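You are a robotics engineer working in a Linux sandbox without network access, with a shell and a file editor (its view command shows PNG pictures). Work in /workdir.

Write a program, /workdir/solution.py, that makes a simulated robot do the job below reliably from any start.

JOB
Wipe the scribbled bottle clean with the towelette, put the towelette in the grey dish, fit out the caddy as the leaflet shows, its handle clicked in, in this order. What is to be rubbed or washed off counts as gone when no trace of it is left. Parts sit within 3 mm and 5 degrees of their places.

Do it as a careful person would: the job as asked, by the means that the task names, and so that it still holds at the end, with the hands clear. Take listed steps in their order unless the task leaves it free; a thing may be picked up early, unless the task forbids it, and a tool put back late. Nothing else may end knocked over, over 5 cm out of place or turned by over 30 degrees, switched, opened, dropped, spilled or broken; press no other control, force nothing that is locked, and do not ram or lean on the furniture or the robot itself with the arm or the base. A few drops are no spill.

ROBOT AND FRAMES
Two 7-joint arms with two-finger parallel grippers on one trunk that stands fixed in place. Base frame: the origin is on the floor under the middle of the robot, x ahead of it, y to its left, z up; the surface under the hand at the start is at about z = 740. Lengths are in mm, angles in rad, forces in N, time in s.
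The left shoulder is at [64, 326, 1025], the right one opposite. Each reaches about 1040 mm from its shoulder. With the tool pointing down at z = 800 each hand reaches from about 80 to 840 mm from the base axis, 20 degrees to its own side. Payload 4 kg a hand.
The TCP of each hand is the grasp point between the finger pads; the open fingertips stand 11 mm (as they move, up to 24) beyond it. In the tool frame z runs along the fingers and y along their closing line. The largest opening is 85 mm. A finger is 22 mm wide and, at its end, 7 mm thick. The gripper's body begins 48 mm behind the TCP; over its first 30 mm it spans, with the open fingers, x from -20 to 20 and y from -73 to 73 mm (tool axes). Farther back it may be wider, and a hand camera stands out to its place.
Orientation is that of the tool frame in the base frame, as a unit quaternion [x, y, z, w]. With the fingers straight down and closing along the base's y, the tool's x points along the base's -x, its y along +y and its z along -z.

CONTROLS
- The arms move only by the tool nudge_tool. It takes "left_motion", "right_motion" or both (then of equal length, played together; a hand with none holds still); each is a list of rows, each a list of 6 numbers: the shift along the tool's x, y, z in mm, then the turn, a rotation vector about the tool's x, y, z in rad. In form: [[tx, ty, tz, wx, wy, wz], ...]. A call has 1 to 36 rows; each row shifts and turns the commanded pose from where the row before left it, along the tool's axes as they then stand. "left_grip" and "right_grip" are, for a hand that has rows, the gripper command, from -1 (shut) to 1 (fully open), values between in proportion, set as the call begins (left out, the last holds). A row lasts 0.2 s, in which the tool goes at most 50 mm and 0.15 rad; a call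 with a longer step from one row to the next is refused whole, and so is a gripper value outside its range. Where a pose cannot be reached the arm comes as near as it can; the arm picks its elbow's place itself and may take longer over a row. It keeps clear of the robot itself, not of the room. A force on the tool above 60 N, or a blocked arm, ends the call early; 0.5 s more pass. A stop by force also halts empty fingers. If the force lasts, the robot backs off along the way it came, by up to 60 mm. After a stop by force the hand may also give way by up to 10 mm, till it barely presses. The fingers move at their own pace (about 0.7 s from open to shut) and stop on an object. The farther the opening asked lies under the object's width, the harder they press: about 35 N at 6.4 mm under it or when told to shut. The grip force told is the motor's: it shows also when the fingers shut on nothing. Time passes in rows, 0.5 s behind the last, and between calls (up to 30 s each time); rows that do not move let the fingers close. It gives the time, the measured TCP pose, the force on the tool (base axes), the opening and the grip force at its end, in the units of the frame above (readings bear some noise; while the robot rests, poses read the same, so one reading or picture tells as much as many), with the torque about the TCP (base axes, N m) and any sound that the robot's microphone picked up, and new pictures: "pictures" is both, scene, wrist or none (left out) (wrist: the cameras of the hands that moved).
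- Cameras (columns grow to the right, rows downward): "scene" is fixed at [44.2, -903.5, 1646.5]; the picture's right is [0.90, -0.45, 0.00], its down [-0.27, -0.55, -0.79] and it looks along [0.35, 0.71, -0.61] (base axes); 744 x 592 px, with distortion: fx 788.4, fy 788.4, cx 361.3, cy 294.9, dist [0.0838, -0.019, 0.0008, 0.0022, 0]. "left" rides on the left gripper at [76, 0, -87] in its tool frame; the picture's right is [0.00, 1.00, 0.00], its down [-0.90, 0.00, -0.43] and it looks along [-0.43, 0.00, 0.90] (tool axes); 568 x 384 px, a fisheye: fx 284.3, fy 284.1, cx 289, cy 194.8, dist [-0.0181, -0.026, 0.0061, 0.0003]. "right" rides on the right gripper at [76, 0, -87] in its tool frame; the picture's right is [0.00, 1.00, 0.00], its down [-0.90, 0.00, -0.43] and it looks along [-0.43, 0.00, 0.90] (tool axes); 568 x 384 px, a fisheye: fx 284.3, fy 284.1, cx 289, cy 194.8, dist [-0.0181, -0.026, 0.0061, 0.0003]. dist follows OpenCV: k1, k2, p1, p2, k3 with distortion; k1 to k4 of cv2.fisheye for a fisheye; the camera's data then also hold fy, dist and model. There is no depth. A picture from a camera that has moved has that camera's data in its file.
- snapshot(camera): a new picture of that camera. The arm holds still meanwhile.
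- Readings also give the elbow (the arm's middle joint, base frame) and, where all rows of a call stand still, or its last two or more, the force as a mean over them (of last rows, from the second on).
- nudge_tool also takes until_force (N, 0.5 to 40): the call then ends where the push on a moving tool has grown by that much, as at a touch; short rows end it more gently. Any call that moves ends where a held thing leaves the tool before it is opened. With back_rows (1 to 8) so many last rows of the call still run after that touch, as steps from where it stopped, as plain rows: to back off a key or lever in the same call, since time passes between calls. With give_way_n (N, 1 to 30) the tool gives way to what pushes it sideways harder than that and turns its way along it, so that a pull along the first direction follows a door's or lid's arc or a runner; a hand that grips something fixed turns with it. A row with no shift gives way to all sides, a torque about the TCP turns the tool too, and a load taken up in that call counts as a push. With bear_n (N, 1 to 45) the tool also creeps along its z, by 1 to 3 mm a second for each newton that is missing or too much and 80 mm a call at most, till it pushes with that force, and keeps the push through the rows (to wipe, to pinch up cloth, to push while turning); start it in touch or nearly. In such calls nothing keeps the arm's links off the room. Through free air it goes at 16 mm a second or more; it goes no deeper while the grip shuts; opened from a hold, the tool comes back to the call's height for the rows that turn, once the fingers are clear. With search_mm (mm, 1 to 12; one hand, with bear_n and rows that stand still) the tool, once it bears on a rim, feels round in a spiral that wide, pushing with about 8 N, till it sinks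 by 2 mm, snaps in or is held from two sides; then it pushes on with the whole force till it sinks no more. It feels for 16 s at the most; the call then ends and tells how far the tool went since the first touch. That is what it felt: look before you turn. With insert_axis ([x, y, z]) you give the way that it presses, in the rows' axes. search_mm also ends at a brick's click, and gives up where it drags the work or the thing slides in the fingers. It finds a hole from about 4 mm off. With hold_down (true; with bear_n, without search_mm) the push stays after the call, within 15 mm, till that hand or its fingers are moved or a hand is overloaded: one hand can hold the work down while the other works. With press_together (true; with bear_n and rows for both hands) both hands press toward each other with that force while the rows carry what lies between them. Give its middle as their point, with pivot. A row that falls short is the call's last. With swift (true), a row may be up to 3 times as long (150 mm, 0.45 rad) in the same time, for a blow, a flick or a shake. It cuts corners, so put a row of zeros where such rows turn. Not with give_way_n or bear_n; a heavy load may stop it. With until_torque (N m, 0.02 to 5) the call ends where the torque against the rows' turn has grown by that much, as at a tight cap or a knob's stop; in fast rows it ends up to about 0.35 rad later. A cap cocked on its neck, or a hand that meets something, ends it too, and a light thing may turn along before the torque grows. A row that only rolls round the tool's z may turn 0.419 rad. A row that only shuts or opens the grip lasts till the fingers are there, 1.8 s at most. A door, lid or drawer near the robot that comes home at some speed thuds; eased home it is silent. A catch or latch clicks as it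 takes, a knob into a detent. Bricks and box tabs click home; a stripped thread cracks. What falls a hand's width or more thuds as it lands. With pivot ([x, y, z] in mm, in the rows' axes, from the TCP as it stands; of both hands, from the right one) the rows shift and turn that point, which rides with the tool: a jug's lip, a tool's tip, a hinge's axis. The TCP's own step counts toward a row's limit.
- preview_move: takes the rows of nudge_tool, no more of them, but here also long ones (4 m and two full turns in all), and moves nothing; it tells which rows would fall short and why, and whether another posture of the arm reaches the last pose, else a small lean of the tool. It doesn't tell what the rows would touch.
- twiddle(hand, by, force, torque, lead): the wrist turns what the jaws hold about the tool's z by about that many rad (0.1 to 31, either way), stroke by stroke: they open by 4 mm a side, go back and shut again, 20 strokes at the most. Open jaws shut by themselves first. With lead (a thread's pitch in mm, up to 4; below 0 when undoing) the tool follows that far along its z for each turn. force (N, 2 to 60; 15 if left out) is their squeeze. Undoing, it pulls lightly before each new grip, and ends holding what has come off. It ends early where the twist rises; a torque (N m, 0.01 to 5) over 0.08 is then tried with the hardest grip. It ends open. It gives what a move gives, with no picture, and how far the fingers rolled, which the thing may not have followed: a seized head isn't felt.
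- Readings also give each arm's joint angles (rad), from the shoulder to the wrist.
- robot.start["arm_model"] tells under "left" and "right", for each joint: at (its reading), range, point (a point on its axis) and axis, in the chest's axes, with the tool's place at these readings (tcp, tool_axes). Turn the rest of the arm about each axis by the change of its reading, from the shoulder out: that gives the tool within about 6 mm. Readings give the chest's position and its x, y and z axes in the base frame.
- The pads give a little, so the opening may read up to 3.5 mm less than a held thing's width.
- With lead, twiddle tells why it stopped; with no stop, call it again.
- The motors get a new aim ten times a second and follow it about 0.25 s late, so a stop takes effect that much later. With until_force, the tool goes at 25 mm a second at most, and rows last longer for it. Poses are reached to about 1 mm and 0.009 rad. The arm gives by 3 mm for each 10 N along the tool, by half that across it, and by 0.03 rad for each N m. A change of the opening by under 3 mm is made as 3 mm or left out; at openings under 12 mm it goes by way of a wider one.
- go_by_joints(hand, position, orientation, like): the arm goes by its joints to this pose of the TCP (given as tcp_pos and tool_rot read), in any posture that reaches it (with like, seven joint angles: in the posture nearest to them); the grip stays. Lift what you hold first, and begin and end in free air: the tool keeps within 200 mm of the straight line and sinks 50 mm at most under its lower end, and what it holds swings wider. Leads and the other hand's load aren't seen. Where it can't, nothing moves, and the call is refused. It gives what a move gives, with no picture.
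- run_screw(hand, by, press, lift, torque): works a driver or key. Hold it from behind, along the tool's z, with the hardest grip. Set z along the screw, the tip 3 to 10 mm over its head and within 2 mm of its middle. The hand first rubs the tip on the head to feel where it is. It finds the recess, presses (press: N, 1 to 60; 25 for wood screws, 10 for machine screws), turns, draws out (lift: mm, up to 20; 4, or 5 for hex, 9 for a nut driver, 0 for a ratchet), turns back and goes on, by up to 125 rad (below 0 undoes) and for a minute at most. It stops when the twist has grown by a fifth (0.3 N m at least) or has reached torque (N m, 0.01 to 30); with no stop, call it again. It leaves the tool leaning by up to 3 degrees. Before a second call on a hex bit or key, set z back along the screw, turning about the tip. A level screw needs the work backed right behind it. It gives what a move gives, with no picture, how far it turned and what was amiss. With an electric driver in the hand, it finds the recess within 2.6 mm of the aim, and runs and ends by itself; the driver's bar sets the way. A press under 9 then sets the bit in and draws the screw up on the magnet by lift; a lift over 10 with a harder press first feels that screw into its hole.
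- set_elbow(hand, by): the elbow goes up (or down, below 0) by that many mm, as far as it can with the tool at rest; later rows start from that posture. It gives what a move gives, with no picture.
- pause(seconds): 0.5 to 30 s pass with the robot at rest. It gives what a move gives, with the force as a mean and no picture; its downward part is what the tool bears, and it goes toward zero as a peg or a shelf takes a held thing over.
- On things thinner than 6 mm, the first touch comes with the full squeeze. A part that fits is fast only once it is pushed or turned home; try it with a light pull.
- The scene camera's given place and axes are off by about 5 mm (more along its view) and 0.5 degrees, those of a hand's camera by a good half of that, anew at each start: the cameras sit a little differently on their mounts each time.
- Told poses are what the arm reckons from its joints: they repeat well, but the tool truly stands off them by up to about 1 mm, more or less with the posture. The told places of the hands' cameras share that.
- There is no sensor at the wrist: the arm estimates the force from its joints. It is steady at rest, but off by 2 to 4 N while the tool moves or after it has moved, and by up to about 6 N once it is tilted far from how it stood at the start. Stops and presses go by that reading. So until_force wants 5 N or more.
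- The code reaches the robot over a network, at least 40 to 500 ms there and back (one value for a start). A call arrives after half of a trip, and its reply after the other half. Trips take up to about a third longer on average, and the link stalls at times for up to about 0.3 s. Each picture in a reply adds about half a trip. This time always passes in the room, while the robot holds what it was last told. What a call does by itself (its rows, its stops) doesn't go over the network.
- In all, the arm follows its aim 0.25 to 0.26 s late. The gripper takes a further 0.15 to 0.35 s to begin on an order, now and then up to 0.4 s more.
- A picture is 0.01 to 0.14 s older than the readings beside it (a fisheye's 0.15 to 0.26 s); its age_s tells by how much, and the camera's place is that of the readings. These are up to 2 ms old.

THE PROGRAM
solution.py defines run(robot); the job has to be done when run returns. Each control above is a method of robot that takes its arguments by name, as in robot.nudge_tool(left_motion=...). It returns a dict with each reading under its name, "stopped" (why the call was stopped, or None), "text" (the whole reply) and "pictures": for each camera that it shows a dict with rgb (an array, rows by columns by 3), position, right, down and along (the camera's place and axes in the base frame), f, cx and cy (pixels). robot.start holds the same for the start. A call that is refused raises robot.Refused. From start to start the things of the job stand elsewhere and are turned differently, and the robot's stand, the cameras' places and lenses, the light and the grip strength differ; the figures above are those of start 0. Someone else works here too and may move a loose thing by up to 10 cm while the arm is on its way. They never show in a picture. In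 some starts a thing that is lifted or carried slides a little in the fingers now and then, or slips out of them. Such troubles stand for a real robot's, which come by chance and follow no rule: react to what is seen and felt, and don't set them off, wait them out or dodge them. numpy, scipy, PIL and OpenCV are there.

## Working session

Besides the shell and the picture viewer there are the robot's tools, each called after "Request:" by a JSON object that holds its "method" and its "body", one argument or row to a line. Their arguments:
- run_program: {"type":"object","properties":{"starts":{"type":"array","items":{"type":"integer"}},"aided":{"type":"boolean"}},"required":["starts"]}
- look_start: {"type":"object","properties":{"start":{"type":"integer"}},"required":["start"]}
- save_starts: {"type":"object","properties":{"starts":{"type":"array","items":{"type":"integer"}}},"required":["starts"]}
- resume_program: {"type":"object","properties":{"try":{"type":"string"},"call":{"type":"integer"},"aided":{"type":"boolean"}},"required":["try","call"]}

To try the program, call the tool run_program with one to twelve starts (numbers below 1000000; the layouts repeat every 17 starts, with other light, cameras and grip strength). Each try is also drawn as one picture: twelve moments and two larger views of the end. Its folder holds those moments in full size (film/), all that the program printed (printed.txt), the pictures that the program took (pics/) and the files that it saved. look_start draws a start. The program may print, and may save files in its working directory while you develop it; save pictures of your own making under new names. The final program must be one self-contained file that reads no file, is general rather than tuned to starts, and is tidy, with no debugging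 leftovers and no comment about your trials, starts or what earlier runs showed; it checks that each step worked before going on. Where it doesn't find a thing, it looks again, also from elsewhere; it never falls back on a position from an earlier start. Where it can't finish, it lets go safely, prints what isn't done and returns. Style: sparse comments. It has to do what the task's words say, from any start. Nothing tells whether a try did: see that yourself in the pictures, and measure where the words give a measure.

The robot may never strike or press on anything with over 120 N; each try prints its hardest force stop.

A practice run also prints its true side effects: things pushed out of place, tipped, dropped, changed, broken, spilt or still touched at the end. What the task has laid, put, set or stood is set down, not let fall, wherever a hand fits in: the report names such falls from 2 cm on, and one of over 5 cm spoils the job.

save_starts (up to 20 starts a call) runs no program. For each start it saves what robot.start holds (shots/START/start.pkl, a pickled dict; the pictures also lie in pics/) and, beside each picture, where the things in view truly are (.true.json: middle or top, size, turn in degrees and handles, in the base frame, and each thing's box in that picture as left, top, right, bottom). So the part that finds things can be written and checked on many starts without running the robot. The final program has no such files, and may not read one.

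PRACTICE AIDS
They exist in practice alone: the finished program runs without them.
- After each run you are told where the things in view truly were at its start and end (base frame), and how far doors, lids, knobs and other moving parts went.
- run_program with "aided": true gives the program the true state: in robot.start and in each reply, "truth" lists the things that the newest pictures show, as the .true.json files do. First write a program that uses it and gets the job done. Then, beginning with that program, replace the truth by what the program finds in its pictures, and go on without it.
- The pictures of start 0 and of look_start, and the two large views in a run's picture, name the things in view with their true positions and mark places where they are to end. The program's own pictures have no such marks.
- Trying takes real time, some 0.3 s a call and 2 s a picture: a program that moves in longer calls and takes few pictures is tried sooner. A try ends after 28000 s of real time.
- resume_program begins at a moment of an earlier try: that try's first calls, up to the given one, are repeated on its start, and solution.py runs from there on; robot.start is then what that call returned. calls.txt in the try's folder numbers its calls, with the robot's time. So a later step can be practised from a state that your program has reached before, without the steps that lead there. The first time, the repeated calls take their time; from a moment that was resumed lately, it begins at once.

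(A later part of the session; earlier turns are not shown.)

```bash
cd /workdir/dev; wc -l src/*; cat build.sh; cat src/70_fitting.py
```

```text
   156 src/00_geom.py
   356 src/10_motion.py
   239 src/20_things.py
   111 src/22_grasps.py
    31 src/25_palette.py
   165 src/30_vision.py
   384 src/35_finding.py
   372 src/40_cell.py
   321 src/50_plan.py
   260 src/55_handling.py
   290 src/60_wiping.py
   224 src/70_fitting.py
    74 src/80_main.py
  2983 total
#!/bin/sh
# build.sh final | dev [patch files]
cd /workdir/dev
if [ "$1" = final ]; then cat src/*.py > ../solution.py; else shift; cat src/*.py devlog.py "$@" hook.py > ../solution.py; fi
python3 -m py_compile ../solution.py && rm -rf ../__pycache__ && wc -l ../solution.py


# ---------------------------------------------------------------- fitting out the caddy

HANDLE_LIFT = LUG_TOP - HANDLE_SEAT + 9


class Fitter(Wiper):
    """Fits out the caddy in the leaflet's order: dividers, back row, front row, handle."""

    def __init__(self, robot):
        super().__init__(robot)
        self.order = [*self.dividers, *self.bottles, self.handle]
        self.tries = dict.fromkeys(self.order, 0)
        self.reviewed = self.clicked = False

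    def lay_out(self):
        """The places in the caddy's frame, with the front row toward the robot."""
        front = np.eye(4) if self.caddy.pose[:2, 1] @ self.caddy.pose[:2, 3] > 0 else FLIP
        places = [shift(0, 0, CADDY_FLOOR), *(upright(x, 0, CADDY_FLOOR, math.pi / 2) for x in (38, -38)),
                  *(shift(x, y, CADDY_FLOOR) for y in (35.2, -35.2) for x in (-76.3, 0, 76.3)),
                  shift(0, 0, HANDLE_SEAT)]
        for thing, place in zip(self.order, places):
            turns = 1 if thing is self.oil else 16 if thing.round else 2
            self.places[thing] = [front @ place @ turn(0, 0, 2 * math.pi * k / turns) for k in range(turns)]

    def sits_well(self, thing, share=1.0):
        """The limits widen toward those of the job with every try."""
        distance, angle = self.misfit(thing)
        share *= 1 + 0.07 * np.clip(self.tries[thing] - 1, 0, 6)
        return distance < 1.85 * share and angle < 0.052 * share

    def read_label(self, thing):
        """Turns the model of the hair oil so that its label is where the pictures show it."""
        angles = np.radians(np.arange(0, 360, 2))
        normals = np.c_[np.sin(angles), -np.cos(angles), 0 * angles]
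        band = 19 * normals + np.arange(42, 70, 2)[:, None, None] * UP
        label = np.where(np.abs(wrap(angles[:, None] - angles)) < math.radians(55), 1, -1)

        def turned(views):
            votes = np.zeros(len(angles))
            for sight in self.sights(thing, views):
                square = sight.skin(thing.pose, band, normals)[1]
                chances = View.match[sight.view.code(*sight.view.project(carry(thing.pose, band))[:2])]
                votes += (np.maximum(square - 0.15, 0) * (chances[..., CREAM] - chances[..., GREEN])).sum(0)
            angle = wrap(angles[ndimage.gaussian_filter1d(label @ votes, 1.5, mode='wrap').argmax()])
            thing.pose = thing.pose @ turn(0, 0, angle)
            return abs(angle)

        turned(self.views_of(thing))
        views = []
        for _ in range(3):
            points = carry(thing.pose, [(0, -21, 45), (-17, -13, 55), (17, -13, 55), (0, -21, 70)])
            views.append(self.peek(points, 190, (0.5, 0.75, 1.0), yaw_of(thing.pose) - math.pi / 2))
            self.track(thing)
            if turned(views) < 0.6:
                break
        pose = self.adjust([(self.sights(thing, views[-1:]), thing.pose, thing.pivot, STANDING)], (4, 3, 2, 2))[0]
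        thing.pose, thing.front_known = thing.pose @ turn(0, 0, yaw_of(inverse(thing.pose) @ pose)), True

    def next_thing(self):
        """What is in a hand or astray in the caddy comes first."""
        open_ = [thing for thing in self.order if thing not in self.fitted]
        urgent = [thing for thing in open_ if self.holder(thing)]
        urgent += [thing for thing in open_[::-1] if thing not in self.waiting and self.over_caddy(thing)]
        return (urgent + open_ + [None])[0]

    def fit_out(self):
        """One move toward the finished caddy; tells whether it is finished."""
        thing = self.next_thing()
        if thing is None:
            return self.clicked or self.press_handle()
        held = self.holder(thing)
        if self.tries[thing] > 11:
            raise GiveUp(f'the {thing.name} does not get into its place')
        close = self.nearly_placed(thing) or self.over_caddy(thing) and self.sits_well(thing, 3)
        if close and not held and (thing.front_known or thing is not self.oil) and self.inspect(thing):
            return False
        if thing is self.oil and not thing.front_known:
            if held or tilt_of(thing.pose) > 0.1 or self.over_caddy(thing):
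                self.stand_up(thing)
            else:
                self.read_label(thing)
        elif thing is self.handle and not held and not self.reviewed:
            self.review()
        else:
            places = [self.nearest_place(thing)] if self.nearly_placed(thing) else self.places[thing]
            goals = [(self.caddy.pose @ place, 0.0) for place in places]
            move = self.plan(thing, goals, self.hovering(thing), SEAT)
            place = inverse(self.caddy.pose) @ move[3]
            hand = self.advance(thing, move)
            if hand:
                (self.seat_handle if thing is self.handle else self.seat)(hand, place)
        return False

    def hovering(self, thing):
        """How high over its place a thing is brought."""
        if thing is self.handle:
            return HANDLE_LIFT + 6
        if self.nearly_placed(thing):
            return NUDGE_LIFT
        return CADDY_LIFT + (SLIDE if thing in self.bottles else SLIDE / 3)

    def inspect(self, thing):
        """Measures a thing in the caddy from two new sides, and counts it as fitted if it sits well."""
        views = []
        for _ in range(2):
            top = carry(thing.pose, thing.middle * (1, 1, 1.8))
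            views.append(self.peek(top, 210, (1.2, 0.95), unlike=views, ignore=(thing,)))
        self.track(self.caddy, 2, 2)
        self.track(thing, 2, 2)
        if self.sits_well(thing):
            self.fitted.append(thing)
        return thing in self.fitted

    def review(self):
        """Measures all the toiletries once more, and reopens those that no longer sit well."""
        views = []
        for _ in range(2):
            views.append(self.peek(carry(self.caddy.pose, (0, 0, 100)), 230, (1.25, 1.1), unlike=views,
                                   ignore=(self.caddy, *self.fitted)))
        self.track(self.caddy, 2, 2)
        for thing in self.bottles:
            self.track(thing, 2, 2)
            if not self.sits_well(thing, 1.1):
                self.fitted.remove(thing)
        self.reviewed = True

    def seat(self, hand, place):
        """Lowers a divider into its channels or a toiletry into its compartment."""
        thing, height = hand.load, self.hovering(hand.load)
        self.tries[thing] += 1
        self.reviewed = False
        if height == NUDGE_LIFT:
            pose = self.caddy.pose @ place
        else:
            pose, height = self.hover(hand, place, height, self.caddy), 73.0 if thing in self.dividers else 7.0
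        if not hand.line(raised(pose, height) @ hand.grasp, speed=0.3, until_force=7):
            hand.settle(raised(pose, height) @ hand.grasp, 0.6, 0.005, 3)
        hand.insist()
        high = self.lower(hand, pose, 5 if thing in self.dividers else 18, 6)
        if thing in self.dividers and 1.2 < high < 55:
            hand.send([hand.aim] * (5 if high < 4 else 12), bear_n=12 if high < 4 else 18)
            high = (hand.at @ inverse(hand.grasp))[2, 3] - pose[2, 3]
        if high > (14 if thing in self.dividers else 24):
            hand.hold.failures += 0.5
            hand.wary = True
            hand.move(raised(pose, CADDY_LIFT) @ hand.grasp, speed=0.4)
            raise Trouble(f'the {thing.name} did not go in')
        thing.moved(pose, self.count, IN_CADDY if thing in self.dividers else STANDING)
        self.release(hand)
        if thing in self.dividers and high < 1.8:
            self.fitted.append(thing)
        self.observe(hand)
        self.track(self.caddy, 1)

    def sight_pins(self, hand):
        """The other hand's camera measures how the handle's pins stand over the lugs."""
        caddy, views = self.caddy, []
        near = caddy.pose if (hand.other.rest[:3, 3] - caddy.centre) @ caddy.pose[:3, 0] > 0 else caddy.pose @ FLIP
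        hand.busy = True
        self.observe(hand)
        for x, side in ((-124.5, None), (124.5, yaw_of(near) + 0.75), (124.5, yaw_of(near) - 0.75)):
            points = carry(near, [(x, 0, LUG_TOP + dz) for dz in (2, 15, 30)])
            with contextlib.suppress(NoWay):
                views.append(self.peek(points, 180, (0.55, 0.8, 1.05), side, views, (self.handle,)))
        self.track(caddy, 1 + len(views), 1 + len(views))
        self.check_grasp(hand)
        hand.busy = False

    def seat_handle(self, hand, place):
        """Guides the pins into the lugs and presses them home."""
        handle, caddy = self.handle, self.caddy
        self.tries[handle] += 1
        pose = self.hover(hand, place, self.hovering(handle), caddy)
        hand.settle(raised(pose, HANDLE_LIFT) @ hand.grasp)
        self.sight_pins(hand)
        pose = caddy.pose @ place
        hand.line(raised(pose, HANDLE_LIFT - 4) @ hand.grasp, speed=0.3)
        hand.settle(raised(pose, HANDLE_LIFT - 4) @ hand.grasp, 0.45, 0.004, 6)
        high = self.lower(hand, pose, 4, 8)
        if 12 < high < 22:
            hand.send([hand.aim] * 3, bear_n=10, search_mm=4, insert_axis=(-hand.aim[2, :3]).tolist())
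            hand.aim = hand.at
            high = (hand.at @ inverse(hand.grasp))[2, 3] - pose[2, 3]
        if high > 9:
            hand.hold.failures += 0.3
            hand.move(raised(pose, HANDLE_LIFT + 6) @ hand.grasp, speed=0.4)
            raise Trouble('the handle did not go in')
        self.sounds = []
        for force in (20, 30):
            if not self.heard_click():
                hand.send([hand.aim] * 7, bear_n=force, insert_axis=(-hand.aim[2, :3]).tolist())
        self.clicked = self.heard_click()
        handle.moved(pose, self.count, IN_CADDY)
        self.fitted.append(handle)
        self.release(hand)

    def heard_click(self):
        return any(word in sound for sound in self.sounds for word in ('snap', 'click'))

    def press_handle(self):
        """Presses on the bar with shut fingertips until the handle clicks."""
        handle = self.handle
        self.fitted.remove(handle)
        if not self.inspect(handle):
            return False
        self.sounds = []
        for x in (0, 75, -75):
            top = carry(handle.pose, (x, 0, 138.5))
            options = [(hand, hanging(top, yaw_of(handle.pose) + yaw, lean * handle.pose[:3, 0])
                        @ shift(0, 0, -tip_reach(0)))
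                       for lean in (0, 0.15, -0.15) for hand in self.hands for yaw in (math.pi / 2, -math.pi / 2)]
            hand, tool = max(options, key=lambda option: min(option[0].slack(raised(option[1], 30)[None])[0], 0.15))
            hand.travel(raised(tool, 30), 0.0)
            hand.line(raised(tool, -6), speed=0.3, until_force=6)
            for force in (35, 45):
                if not self.heard_click():
                    hand.send([hand.aim] * 8, bear_n=force, insert_axis=(-hand.aim[2, :3]).tolist())
            hand.move(raised(tool, 45), speed=0.5)
            if self.heard_click():
                self.clicked = True
                return True
        raise GiveUp('the handle was not heard to click in')
```

```bash
cd /workdir/dev; cat src/40_cell.py; cat src/80_main.py
```

```text
# ---------------------------------------------------------------- looking

SURVEY = {'right': ((480, -300, -90), (600, -90, -90), (620, -350, 90), (480, -110, 90)),
          'left': ((560, 330, 90), (590, 90, 90), (460, 230, -90), (580, 480, -90))}


def aimed(eye, target, up):
    """The tool pose whose camera, at eye, shows the target above the fingers."""
    way = unit(target - eye)
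    return frame(eye, unit(up - way * (up @ way)), way) @ turn(0, 0.26, 0) @ shift(-MOUNT[:3, 3])


class Cell(Scene):
    """The robot in the scene: it takes pictures and keeps track of where things are."""

    def __init__(self, robot):
        super().__init__()
        self.robot, self.reply = robot, dict(robot.start)
        self.hands = self.left, self.right = Hand(self, 'left'), Hand(self, 'right')
        self.cameras = {hand.side: Camera(robot.start['pictures'][hand.side]) for hand in self.hands}
        self.bundle = make_bundle()
        self.walls = [block((-300, 110), (-280, 280), (0, 1110))]
        self.waiting = list(self.slots)
        self.fitted = []
        self.places = {}
        self.sounds = []
        self.stuck = self.in_the_way = None
        self.failed_spots = []

    def call(self, name, **arguments):
        try:
            reply = getattr(self.robot, name)(**arguments)
        except self.robot.Refused as refusal:
            raise Trouble(f'{name} was refused: {refusal}')
        self.reply.update(reply)
        self.sounds += [line for line in reply['text'].splitlines() if line.startswith('heard')]
        return reply

    def holder(self, thing):
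        return next((hand for hand in self.hands if hand.load is thing), None)

    def distance(self, points, radii, ignore=(), floor=TABLE - 1.5):
        """The free distance round each ball."""
        free = points[:, 2] - floor
        for wall in self.walls:
            free = np.minimum(free, box_distance(points, wall))
        for thing in self.things:
            if thing.pose is not None and thing not in ignore:
                local = carry(inverse(thing.pose), points)
                near = (np.abs(local - thing.middle) - thing.half).max(1) < radii + 80
                if near.any():
                    free[near] = np.minimum(free[near], thing.distance(local[near]))
        return free - radii

    def look(self, hand):
        """Takes a picture, and doubts every thing that it does not show in its place."""
        hand.send([hand.aim], pictures='wrist')
        balls = [h.balls(h.load is self.bundle) for h in self.hands]
        view = self.add_view(self.cameras[hand.side], self.reply['pictures'][hand.side], hand.reading('tcp_pos'),
                             (np.vstack([b[0] for b in balls]), np.concatenate([b[1] for b in balls])))
        for h in self.hands:
            if h.load not in (None, self.bundle):
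                pose = h.at @ inverse(h.grasp)
                distance, angle = gap(pose, h.load.pose)
                h.load.moved(pose, view.number if distance > 0.5 or angle > 0.004 else h.load.since, IN_HAND)
        for thing in self.things:
            if thing.pose is None or thing.doubted or thing in (self.stand, self.leaflet) or self.holder(thing):
                continue
            if thing in self.dividers and thing in self.fitted:
                continue
            bare = self.sights(thing, [view])[0].bareness(thing.pose)
            if bare > (0.25 if thing in (self.caddy, self.dish) else 0.5) + 0.25 * thing.vouched:
                self.doubt(thing, view.number)
        return view

    def doubt(self, thing, since):
        thing.doubted, thing.since, thing.front_known = True, since, False

    def views_of(self, thing, most=8):
        return [view for view in self.views if view.number >= thing.since][-most:]

    def hidden(self, eye, points, ignore=()):
        """The share of the points that something hides from the eye."""
        lengths = np.linalg.norm(points - eye, axis=1)
        rays, hit = (points - eye) / lengths[:, None], np.zeros(len(points), bool)
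        for thing in self.things:
            if thing.pose is not None and thing not in ignore:
                hit |= box_hits(carry(inverse(thing.pose), eye), rays @ thing.pose[:3, :3], thing.boxes) < lengths - 6
        for hand in self.hands:
            if hand.busy:
                middles, radii = hand.balls(False)
                along = np.clip(rays @ (middles - eye).T, 0, lengths[:, None])
                hit |= (np.linalg.norm(eye + along[..., None] * rays[:, None] - middles, axis=-1) < radii).any(1)
        return hit.mean()

    def peek(self, points, reach=260, heights=(1.45, 1.15, 0.85), toward=None, unlike=(), ignore=()):
        """Brings a free camera to where it sees the points, if possible from a new side, and takes a picture."""
        points = np.atleast_2d(points)
        target, options = points.mean(0), []
        for height in heights:
            for side in np.arange(-math.pi, math.pi, math.pi / 8):
                way = math.cos(height) * heading(side + (toward or 0)) + math.sin(height) * UP
                eye = target + reach * way
                cost = 5 * self.hidden(eye, points, ignore) + (0 if toward is None else 2.5 * abs(side))
                cost += sum(6 * max(way @ unit(view.eye - target) - 0.6, 0) for view in unlike)
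                poses = np.array([aimed(eye, target, heading(a)) for a in np.arange(8) * math.pi / 4])
                for hand in self.hands:
                    if not hand.busy and hand.load in (None, self.bundle):
                        effort = np.linalg.norm(eye - hand.aim[:3, 3]) / 600 + (hand.load is not None)
                        rolls = posture(hand.shoulder, np.array([hand.aim, *poses]))[4]
                        spins = np.abs(rolls[1:] - rolls[0])
                        options += [(cost + effort + 0.25 * spin + 3 * max(0.3 - slack, 0), hand, T)
                                    for T, spin, slack in zip(poses, spins, hand.slack(poses)) if slack > 0.04]
        tries = 0
        for _, hand, T in sorted(options, key=lambda option: option[0]):
            apart = 5.0 if hand.other.busy else None
            if hand.room(T[None], FULL_OPENING, hand.load, hand.grasp, apart=apart)[0] < 22:
                continue
            if not hand.other.busy and np.linalg.norm(hand.other.at[:2, 3] - target[:2]) < 250:
                hand.other.park()
            try:
                hand.travel(T, None if hand.load else FULL_OPENING)
            except NoWay:
                tries += 1
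                if tries == 4:
                    break
            else:
                return self.look(hand)
        raise NoWay('no camera gets a view of the place')

    def tour(self):
        """Pictures of the whole table from above."""
        views = []
        for hand in (self.right, self.left):
            if hand.busy or hand.load not in (None, self.bundle):
                continue
            if not hand.other.busy:
                hand.other.park()
            for x, y, yaw in SURVEY[hand.side]:
                try:
                    hand.travel(hanging((x, y, 1085), math.radians(yaw)), None if hand.load else FULL_OPENING)
                except NoWay:
                    continue
                views.append(self.look(hand))
        return views

    def survey(self):
        """Finds everything and corrects the mounts of both cameras on the way."""
        self.left.reset(self.left.rest)
        x, y, yaw = SURVEY['right'][0]
        self.right.reset(hanging((x, y, 1085), math.radians(yaw)))
        views = self.tour()
        self.find_table(views)
        shares = {}
        self.sort_out(views, (self.caddy, self.leaflet, self.dish, self.towelette, self.stand, *self.bottles), shares)
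        self.sort_out(views, [self.leaflet, *(thing for thing, share in shares.items() if share < 0.4)], shares)
        for thing, share in shares.items():
            if share <= 0.25:
                self.doubt(self.handle if thing is self.stand else thing, 0)
        self.clear_doubts()
        self.fence()

    def sort_out(self, views, things, shares):
        """Searches for the things, notes how well each fits, and adjusts the sure ones together with the mounts."""
        for thing in things:
            if thing is self.leaflet:
                thing.pose = self.find_leaflet(views)
            elif thing is self.stand:
                pose, shares[thing] = self.find_kit(views, self.waiting)
                self.set_stand(pose, 0)
            else:
                thing.pose, shares[thing] = self.search(thing, views)
        sure = [thing for thing in (self.caddy, self.dish, *self.bottles, *self.slots)
                if shares[self.stand if thing in self.slots else thing] > 0.25]
        fits = [(self.sights(thing, views), thing.pose, thing.pivot, thing.play) for thing in sure]
        for thing, pose in zip(sure, self.adjust(fits, (6, 4, 3, 2, 2), list(self.cameras.values()))):
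            thing.pose = pose

    def fence(self):
        """What lies beyond the things of the job has not been looked at, so the hands keep out of it."""
        corners = np.vstack([carry(thing.pose, thing.balls[:, :3]) for thing in self.things])
        far, left, right = corners[:, 0].max(), corners[:, 1].max() + 90, min(corners[:, 1].min(), -420) - 110
        self.walls += [block((0, 1500), (left, 1500), (0, 870)), block((0, 1500), (-1500, right), (0, 870)),
                       block((far + 20, 2000), (-1500, 1500), (0, 2000))]

    def set_stand(self, pose, since):
        if pose is not None:
            self.stand.moved(pose, since, STANDING)
            for thing in self.waiting:
                thing.moved(pose @ self.slots[thing], since, IN_SLOT)

    def set_caddy(self, pose, since):
        """What is in the caddy goes with it."""
        for thing in self.fitted:
            thing.pose = pose @ inverse(self.caddy.pose) @ thing.pose
            thing.since = max(thing.since, since)
        self.caddy.moved(pose, since, STANDING)

    def track(self, thing, most=8, fresh=1):
        """Refines a thing's pose on the pictures since it last moved; the fresh ones must show it there."""
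        view = self.views[-fresh]
        newest = self.sights(thing, self.views[-fresh:])
        if not thing.doubted:
            pose = self.adjust([(newest, thing.pose, thing.pivot, thing.freedom)], (9, 5, 3, 2))[0]
            if not self.borne_out(newest, pose):
                if thing.vouched:
                    thing.vouched = False
                    return
                self.doubt(thing, view.number)
        if thing.doubted:
            raise Trouble(f'the {thing.name} is not where it was')
        views = self.views_of(thing, most)
        if len(views) > fresh:
            joint = self.adjust([(self.sights(thing, views), thing.pose, thing.pivot, thing.freedom)], (4, 3, 2))[0]
            shares = [self.outline_share(newest, T) or 0 for T in (pose, joint)]
            if shares[0] - shares[1] > 0.25 and np.linalg.norm(carry(pose, thing.middle) - thing.centre) > 2.5:
                thing.since = view.number
            else:
                pose = joint
        if thing is self.caddy:
            self.set_caddy(pose, thing.since)
        thing.pose = pose

    def hangs_still(self, hand):
        """Whether the hand's own picture shows both ends of its load where they were."""
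        thing = hand.load
        points, ways, off, weight = self.sights(thing, self.views[-1:])[0].measure(thing.pose, 5)
        ends = np.abs(unit(ways) @ hand.at[:3, 1]) < 0.6
        far = np.linalg.norm(points - hand.at[:3, 3], axis=1) > 50
        hits = (weight > 0) & (np.abs(off) < 3.5)
        return all(hits[ends & part].mean() > 0.45 for part in (far, ~far) if (ends & part).sum() > 3) and hits.any()

    def side_view(self, hand):
        """The other hand's camera looks at the load from beside the fingers, if it can."""
        thing, busy = hand.load, hand.busy
        way = hand.at[:3, 1] * np.sign(hand.at[:2, 1] @ (hand.other.rest - hand.at)[:2, 3])
        points = carry(thing.pose, thing.middle * np.array([(1, 1, 0.1), (1, 1, 0.6), (1, 1, 1.1)]))
        hand.busy = True
        with contextlib.suppress(NoWay):
            self.peek(points, 210, (0.25, 0.5, 0.8), math.atan2(way[1], way[0]), ignore=(thing,))
            hand.other.park()
        hand.busy = busy

    def check_grasp(self, hand, wary=False):
        """Measures how the load sits in the fingers; it may have slid down or tipped about the pads."""
        thing, tool = hand.load, hand.at
        if thing in self.bottles and not wary and self.hangs_still(hand):
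            return
        if thing in self.bottles:
            self.side_view(hand)
        sights = self.sights(thing, self.views_of(thing, 4))
        pads = tool @ shift(0, 0, tip_reach(hand.opening) - 14) @ turn(0, math.atan2(-tool[2, 0], -tool[2, 2]), 0)
        steps = np.array([(0, 0, slide, 0, tip, 0) for tip in np.arange(-12, 13) * 0.04
                          for slide in np.arange(-10, 52, 2.0)])
        poses = pads @ twist(steps) @ inverse(pads) @ thing.pose
        pixels = self.agreement(sights, thing.pose)[1]
        scores = self.score(sights, poses) / max(pixels, 1) - np.abs(steps) @ (0, 0, 0.002, 0, 0.3, 0)
        starts = thing.pose, poses[np.where(steps[:, 4] == 0, scores, -np.inf).argmax()], poses[scores.argmax()]
        play = SWINGING if thing in self.bottles and len(sights) == 1 else IN_HAND
        fits = [self.adjust([(sights, pose, pads, play)], (6, 4, 3, 2))[0] for pose in starts]
        merits = [(self.outline_share(sights, pose) or 0) + self.agreement(sights, pose)[0] / 2 for pose in fits]
        pose = fits[np.argmax(np.add(merits, (0.08, 0.03, 0)))]
        hand.astray = pixels > 300 and not self.borne_out(sights, pose, 0.25)
        if hand.astray:
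            raise Trouble(f'the {thing.name} hangs awry in the fingers')
        change = inverse(pads) @ pose @ inverse(thing.pose) @ pads
        fine = thing in self.dividers or thing is self.handle and len({sight.view.camera for sight in sights}) > 1
        if not fine and np.linalg.norm(rotvec(change)) < 0.04 and abs(change[0, 3]) < 2.5:
            pose = shift(pads[:3, 2] * change[2, 3]) @ thing.pose
        if thing in self.dividers and hand.hold.role == CARRY:
            pose = self.tab_checked(sights, pose)
        thing.pose, hand.grasp = pose, inverse(pose) @ tool

    def clear_doubts(self):
        for _ in range(3):
            for thing in self.things:
                if thing.doubted:
                    self.locate(thing)

    def locate(self, thing):
        """Finds a thing that has fallen or was moved, looking from more and more places."""
        last, thing.pose = thing.pose, None
        target = np.array([560.0, 0, TABLE + 30]) if last is None else carry(last, thing.middle)
        around = None if last is None else target.copy()
        try:
            for attempt in range(9):
                if attempt == 4:
                    views, around = self.tour(), None
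                else:
                    target[2] = min(target[2], TABLE + 50)
                    cloud = target + np.array([(0, 0, 0), (50, 0, 0), (-50, 0, 0), (0, 50, 0), (0, -50, 0)])
                    self.peek(cloud, 310, unlike=self.views_of(thing, 2), ignore=(thing,))
                    views = self.views_of(thing, 3 + attempt // 2)
                if len(views) < 2:
                    continue
                pose, play, sure = self.hunt(thing, views, around, last)
                if sure:
                    break
                if pose is not None and (attempt % 2 or last is None):
                    target = carry(pose, thing.middle)
                elif last is not None:
                    target = carry(last, thing.middle) + 70 * heading(2.0 * attempt)
            else:
                raise GiveUp(f'the {thing.name} cannot be found')
        finally:
            thing.pose = last
        self.found(thing, pose, play, views[0].number)
        thing.vouched = last is not None and np.linalg.norm(thing.centre - carry(last, thing.middle)) < 4

    def hunt(self, thing, views, around, last):
        """The likeliest pose of a thing, the play that this pose has, and whether the pictures bear it out."""
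        sights, guesses = self.sights(thing, views), []
        radius = np.inf if around is None else 330
        if thing in self.waiting:
            stand = self.find_kit(views, self.waiting)[0]
            guesses += [] if stand is None else [(stand @ self.slots[thing], IN_SLOT, 1.1)]
        elif last is not None and thing.play is not IN_HAND:
            guesses.append((last, thing.play, 1.15))
        if thing in self.slots and thing not in self.waiting:
            guesses.append((self.stand.pose @ self.slots[thing], IN_SLOT, 1.15))
        if thing in self.places and self.caddy.pose is not None:
            guesses += [(self.caddy.pose @ place, IN_CADDY, 1.15) for place in self.places[thing][:2]]
        guesses.append((self.search(thing, views, around, radius, thing.rests)[0], STANDING, 1.1))
        if thing.grasps:
            guesses += [(pose, LOOSE, 1.0) for pose in self.tumbled(sights, around, radius, last)]
        best = -np.inf, None, None
        for pose, play, favour in guesses:
            if pose is not None:
                if thing in self.bottles and tilt_of(pose) < 0.22 and pose[2, 3] < TABLE + 22:
                    middle = carry(pose, thing.middle)
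                    floor = TABLE + CADDY_FLOOR * self.within_caddy(middle)
                    pose, play = upright(*middle[:2], floor, yaw_of(pose)), STANDING
                thing.pose = pose
                pose = self.adjust([(sights, pose, thing.pivot, play)], (5, 3, 2))[0]
                if thing in self.dividers and tilt_of(pose) > 0.3:
                    pose = self.adjust([(sights, self.tab_checked(sights, pose), thing.pivot, play)], (3, 2))[0]
                thing.pose = None
                favour *= 1 if play is not LOOSE or self.supported(thing, pose) else 0.3
                best = max(best, (favour * self.score(sights, pose[None])[0], pose, play), key=lambda b: b[0])
        _, pose, play = best
        if pose is None:
            return None, None, False
        seen = [self.agreement([sight], pose) for sight in sights]
        seen = [share for share, pixels in seen if pixels > 200]
        if thing is self.towelette:
            return pose, play, len(seen) > 1 and self.cloth_heap(pose, views) is not None
        fits = len(seen) > 1 and min(seen) > -0.2 and np.mean(seen) > 0.1
        fits = fits and (play is not LOOSE or len(views) > 4 or self.supported(thing, pose))
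        return pose, play, fits and (self.outline_share(sights, pose) or 0) > 0.35

    def supported(self, thing, pose):
        """Whether what a thing touches in this pose could hold it up."""
        points = carry(pose, thing.balls[:, :3])
        contacts = points[self.distance(points, thing.balls[:, 3], (thing,)) < 9] - points.mean(0)
        ways = np.array([heading(k * math.pi / 4) for k in range(8)])
        return len(contacts) > 0 and (contacts @ ways.T).max(0).min() > -20

    def within_caddy(self, points):
        return (np.abs(carry(inverse(self.caddy.pose), points)[..., :2]) < (115, 71)).all(-1)

    def found(self, thing, pose, play, since):
        if thing is self.caddy:
            self.set_caddy(pose, since)
        elif play is IN_SLOT:
            self.waiting += [] if thing in self.waiting else [thing]
            self.set_stand(upright(*carry(pose, -self.slots[thing][:3, 3])[:2], TABLE, yaw_of(pose)), since)
        for group in (self.fitted, self.waiting):
            if thing in group and (play is not IN_SLOT or group is self.fitted):
                group.remove(thing)
        thing.moved(pose, since, play)


# ---------------------------------------------------------------- the job

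class Job(Fitter):
    def persist(self, step, moves):
        """Repeats a step until it tells that it is done, and puts right what goes wrong on the way."""
        troubles = 0
        for _ in range(moves):
            try:
                if troubles:
                    self.recover()
                self.clear_doubts()
                self.clear_way()
                if step():
                    return
                troubles = 0
            except Trouble as trouble:
                print(f'Trying again: {trouble}')
                troubles += 1
                if troubles > 9:
                    break
        raise GiveUp('it did not work after many tries')

    def look_round(self):
        self.survey()
        self.lay_out()
        return True

    def put_bottle_down(self):
        """Stands the wiped bottle up where it can be taken for the caddy later."""
        thing = self.scribbled
        if self.holder(thing):
            self.stand_up(thing)
        return not self.holder(thing)

    def let_go(self):
        """Puts down whatever is held, and takes the hands away."""
        self.recover()
        for hand in self.hands:
            if hand.load is self.bundle:
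                self.lay_towelette_aside()
            elif hand.load is not None:
                self.unload(hand)
        for hand in self.hands:
            if not hand.parked:
                hand.park()
        return True

    def work(self):
        steps = [('finding the things', self.look_round, 3),
                 ('wiping the bottle', self.wipe, 40),
                 ('putting the bottle down', self.put_bottle_down, 8),
                 ('putting the towelette in the dish', self.put_towelette_away, 14),
                 ('fitting out the caddy', self.fit_out, 90)]
        for thing in self.order:
            thing.grasps = grasps_of(thing)
        try:
            while steps:
                self.persist(*steps[0][1:])
                steps.pop(0)
        except GiveUp as reason:
            print(f'Not done: {"; ".join(step[0] for step in steps)} ({reason}).')
        else:
            print('The job is done.')
        for _ in range(3):
            try:
                return self.let_go()
            except Trouble as trouble:
                print(f'The hands are not clear yet: {trouble}')


def run(robot):
    Job(robot).work()
```

```bash
cd /workdir/dev; cat src/55_handling.py
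```

```text
# ---------------------------------------------------------------- taking and putting

class Handler(Planner):
    """Takes things and sets them down, and gets the hands out of trouble."""

    def observe(self, hand):
        view = self.look(hand)
        for thing in self.things:
            if thing.doubted:
                raise Trouble(f'the {thing.name} is not where it was')
        return view

    def take(self, hand, thing, grasp):
        """Closes the fingers on a thing, which may be in the other hand, and lifts it if it is not."""
        giver, lift = self.holder(thing), self.lift_of(thing)
        back = shift(0, 0, -grasp.run_in)
        grasp.failures += 0.5
        for _ in range(3):
            hand.travel(thing.pose @ grasp.pose @ back, grasp.opening)
            self.observe(hand)
            if giver:
                self.check_grasp(giver)
            else:
                self.track(thing, 4)
            tool = thing.pose @ grasp.pose
            if gap(tool @ back, hand.aim)[0] < 5:
                break
        grasp.failures += 0.5
        way = run_in(tool, grasp.run_in)
        room = hand.room(way, grasp.opening, ignore=(thing,), apart=0.0 if giver else None).min()
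        if room < -0.8 - thing.leeway or hand.slack(way).min() < 0:
            raise Trouble(f'the fingers do not get round the {thing.name}')
        if giver is None:
            hand.claim(way, grasp.opening, (thing,))
        hand.move(tool @ back)
        hand.settle(tool @ back, 1.0, 0.01, 2)
        blocked = hand.line(tool, speed=0.4, until_force=8) and gap(hand.at, tool)[0] > 5
        if not blocked:
            (self.close_gently if thing.soft else self.close_on)(hand, grasp)
        if blocked or abs(hand.opening - grasp.width + 1) > min(9 if thing.soft else 5.5, 0.4 * grasp.width):
            hand.grip(grasp.opening)
            hand.line(hand.aim @ back, speed=0.5)
            if giver is None:
                self.doubt(thing, self.count)
            else:
                giver.astray, giver.wary = giver.wary, True
            raise Trouble(f'the {thing.name} was not met as expected')
        grasp.failures -= 1
        hand.load, hand.hold, hand.grasp = thing, grasp, grasp.pose
        hand.wary, thing.leeway = thing is self.tube, 0.0
        for group in (self.waiting, self.fitted):
            if thing in group:
                group.remove(thing)
        if giver:
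            self.release(giver)
        thing.moved(hand.at @ inverse(hand.grasp), self.count, IN_HAND)
        if giver is None:
            hand.move(raised(hand.aim, lift), speed=0.4)
            thing.pose = hand.at @ inverse(hand.grasp)
        hand.insist()

    def close_on(self, hand, grasp):
        """Fingers that reach for something flat slide along what it lies on as they close."""
        tips = hand_balls(grasp.width)
        under = carry(hand.aim, tips[:, :3]) - np.outer(tips[:, 3] + 2.5, UP)
        if self.distance(under, np.zeros(len(under)), (*self.bottles, *self.slots), TABLE).min() < 0 and hand.aim[2, 2] < -0.8:
            hand.send([hand.aim] * 5, bear_n=5)
            hand.send([hand.aim] * 7, 0.0, bear_n=5)
        else:
            hand.grip(0.0)
        if hand.reading('finger_force') < 15:
            hand.send([hand.aim] * 3)
        hand.pinch = 0.45 * hand.opening

    @staticmethod
    def close_gently(hand, grasp):
        """Closes step by step, only until the grip holds."""
        for width in 1.15 * grasp.width - np.arange(9, 22, 3.2):
            hand.grip(width)
            forces = [hand.reading('finger_force')]
            hand.send([hand.aim] * 3)
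            hand.pinch = max(width, 0) + 1.2
            if min(*forces, hand.reading('finger_force')) > 11:
                break

    @staticmethod
    def release(hand):
        if hand.other.load is not hand.load:
            hand.claim(run_in(hand.aim, hand.hold.run_in), hand.hold.opening, (hand.load,))
        hand.load, hand.busy = None, False
        hand.grip(hand.hold.opening)
        if hand.opening < hand.hold.opening - 4:
            hand.send([hand.aim] * 3)
        hand.move(hand.aim @ shift(0, 0, -hand.hold.run_in), speed=0.6)

    def hover(self, hand, place, height, base=None):
        """Brings the load over a place, which may be given in the frame of a base, and returns that place."""
        thing = hand.load
        hand.hold.failures += 1
        pose = place if base is None else base.pose @ place
        for _ in range(3):
            hand.travel(raised(pose, height) @ hand.grasp)
            hand.insist()
            self.observe(hand)
            if base:
                self.track(base, 1)
                pose = base.pose @ place
            self.check_grasp(hand, hand.wary)
            hand.wary = False
            distance, angle = gap(raised(pose, height), thing.pose)
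            if distance < 5 and angle < 0.05:
                break
        tools = np.array([raised(pose, dz) @ hand.grasp for dz in (0, height / 2, height)])
        if hand.slack(tools).min() < -0.03 or hand.room(tools, hand.opening, apart=None).min() < -1:
            raise Trouble(f'the {thing.name} sits badly in the fingers')
        hand.hold.failures -= 1
        hand.claim(tools, hand.hold.opening, (thing,))
        hand.move(tools[-1], speed=0.5)
        return pose

    @staticmethod
    def lower(hand, pose, past, force=6):
        """Lowers the load till it touches, at most so far past a pose. Returns how high over it it then is."""
        hand.line(raised(pose, -past) @ hand.grasp, speed=0.3, until_force=force)
        hand.insist()
        return (hand.at @ inverse(hand.grasp))[2, 3] - pose[2, 3]

    def set_down(self, hand, pose):
        thing = hand.load
        self.failed_spots.append(pose[:2, 3])
        self.hover(hand, pose, TABLE_LIFT + SLIDE)
        if self.lower(hand, pose, 15) > 12:
            hand.wary = True
            hand.move(raised(hand.aim, 20), speed=0.5)
            raise Trouble(f'something is in the way of the {thing.name}')
        self.failed_spots.pop()
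        thing.moved(pose, self.count, STANDING)
        self.release(hand)
        self.observe(hand)
        self.track(thing)

    def pass_on(self, giver, pose, taken):
        thing = giver.load
        giver.travel(pose @ giver.grasp)
        giver.insist()
        giver.busy = True
        self.observe(giver)
        self.check_grasp(giver)
        if gap(thing.pose, pose)[1] > 0.1 and giver.slack((pose @ giver.grasp)[None])[0] > 0:
            giver.travel(pose @ giver.grasp)
            self.observe(giver)
        self.take(giver.other, thing, taken)

    def advance(self, thing, move):
        """Makes a planned move. Returns the hand if it now holds the thing fit for the goal."""
        kind, hand, grasp, pose, taken = move
        if hand.load is None:
            self.take(hand, thing, grasp)
        if kind == 'rest':
            self.set_down(hand, pose)
        elif kind == 'pass':
            self.pass_on(hand, pose, taken)
        return hand if kind == 'goal' else None

    def forget_load(self, hand):
        """The load has left the fingers and lies somewhere under them."""
        if hand.load is self.bundle:
            thing, self.towelette.pose = self.towelette, shift(*hand.at[:2, 3], TABLE)
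        else:
            thing, hand.load.pose = hand.load, hand.at @ inverse(hand.grasp)
        hand.load = None
        self.doubt(thing, self.count)

    def withdraw(self, hand):
        """Gets a hand out from between things."""
        doubted = [thing for thing in self.things if thing.doubted]
        low = hand.at[2, 3] < TABLE + 200
        if not low or hand.room(hand.at[None], hand.opening, hand.load, hand.grasp, doubted)[0] > 12 and hand.load:
            return
        ways = [raised(hand.aim, 45)] if hand.load else [hand.aim @ shift(0, 0, -70), raised(hand.aim, 60)]
        for goal in ways:
            if hand.slack(goal[None])[0] > 0 and hand.room(goal[None], hand.opening, ignore=doubted, apart=0.0)[0] > 0:
                hand.line(goal, speed=0.5)
                return

    def recover(self):
        for hand in self.hands:
            hand.busy = False
            if hand.load is not None and not hand.holding():
                self.forget_load(hand)
        for hand in self.hands:
            self.withdraw(hand)
            hand.mind_wrist()
            hand.mind_elbow()
            if hand.load is not None and (hand.astray or hand.load is self.stuck):
                self.stuck = None
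                self.unload(hand)
        thing, self.stuck = self.stuck, None
        if thing is not None:
            self.dislodge(thing)

    def dislodge(self, thing):
        """Gets a thing that the fingers cannot get round into the open; failing that, they may brush past."""
        thing.leeway = min(thing.leeway + 1.5, 6.0)
        drag = self.dragging(thing)
        if not drag or thing.leeway > 3:
            self.in_the_way = self.blocker(thing)
        if drag and not self.in_the_way:
            hand, tool, pull = drag
            back, down = shift(0, 0, -50), (-tool[2, :3]).tolist()
            hand.travel(raised(tool, 8) @ back, 0.0)
            hand.claim(np.array([tool, shift(pull) @ tool]), 0.0, (thing,))
            if hand.line(raised(tool, 8), raised(tool, -10), speed=0.3, until_force=6):
                hand.send([hand.aim] * 3, bear_n=8, insert_axis=down)
                hand.line(shift(pull) @ hand.aim, speed=0.15, bear_n=8, insert_axis=down)
                thing.pose = shift((hand.at - tool)[:3, 3] * (1, 1, 0)) @ thing.pose
            clear = raised(hand.aim, 8 + max(tool[2, 3] - hand.aim[2, 3], 0))
            hand.line(clear, clear @ back, speed=0.5)
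        self.doubt(thing, self.count)

    def clear_way(self):
        """Puts aside what keeps the fingers from another thing."""
        thing = self.in_the_way
        if thing is not None:
            aside = self.aside(self.source(thing), thing.rests[:1])
            if aside:
                _, i, j, berth = aside
                self.advance(thing, ('rest', self.hands[i], berth.grasps[j], berth.pose, None))
            elif self.holder(thing):
                self.unload(self.holder(thing))
            self.in_the_way = None
            self.clear_doubts()

    def unload(self, hand):
        """Lowers whatever is in the fingers onto an open place till it touches, and lets go."""
        thing, pose = hand.load, hand.aim @ inverse(hand.grasp)
        drop = (carry(pose, thing.balls[:, :3])[:, 2] - thing.balls[:, 3]).min() - TABLE
        middle, spots = carry(pose, thing.middle), self.free_spots(thing)

        def descent(tool):
            """How far the arm is free to go down."""
            depths = np.arange(0, tool[2, 3] - TABLE, 5.0)
            poses = np.array([raised(tool, -depth) for depth in depths])
            free = (hand.room(poses, hand.opening, apart=None) > 0) & (hand.slack(poses) > -0.03)
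            return depths[np.logical_and.accumulate(free)].max(initial=0)

        for yaw, (spot, _) in itertools.product((0, 0.5, -0.5, 1, -1, 1.6, -1.6), spots):
            goal = upright(*spot, 60 - drop, yaw) @ shift(*-middle[:2], 0) @ hand.aim
            if descent(goal) >= 55:
                with contextlib.suppress(NoWay):
                    hand.travel(goal)
                    break
        low = raised(hand.aim, -descent(hand.aim) - 5)
        hand.claim(low[None], hand.hold.opening, (thing,))
        hand.line(low, speed=0.4, until_force=6)
        self.forget_load(hand)
        hand.astray = False
        self.release(hand)
```

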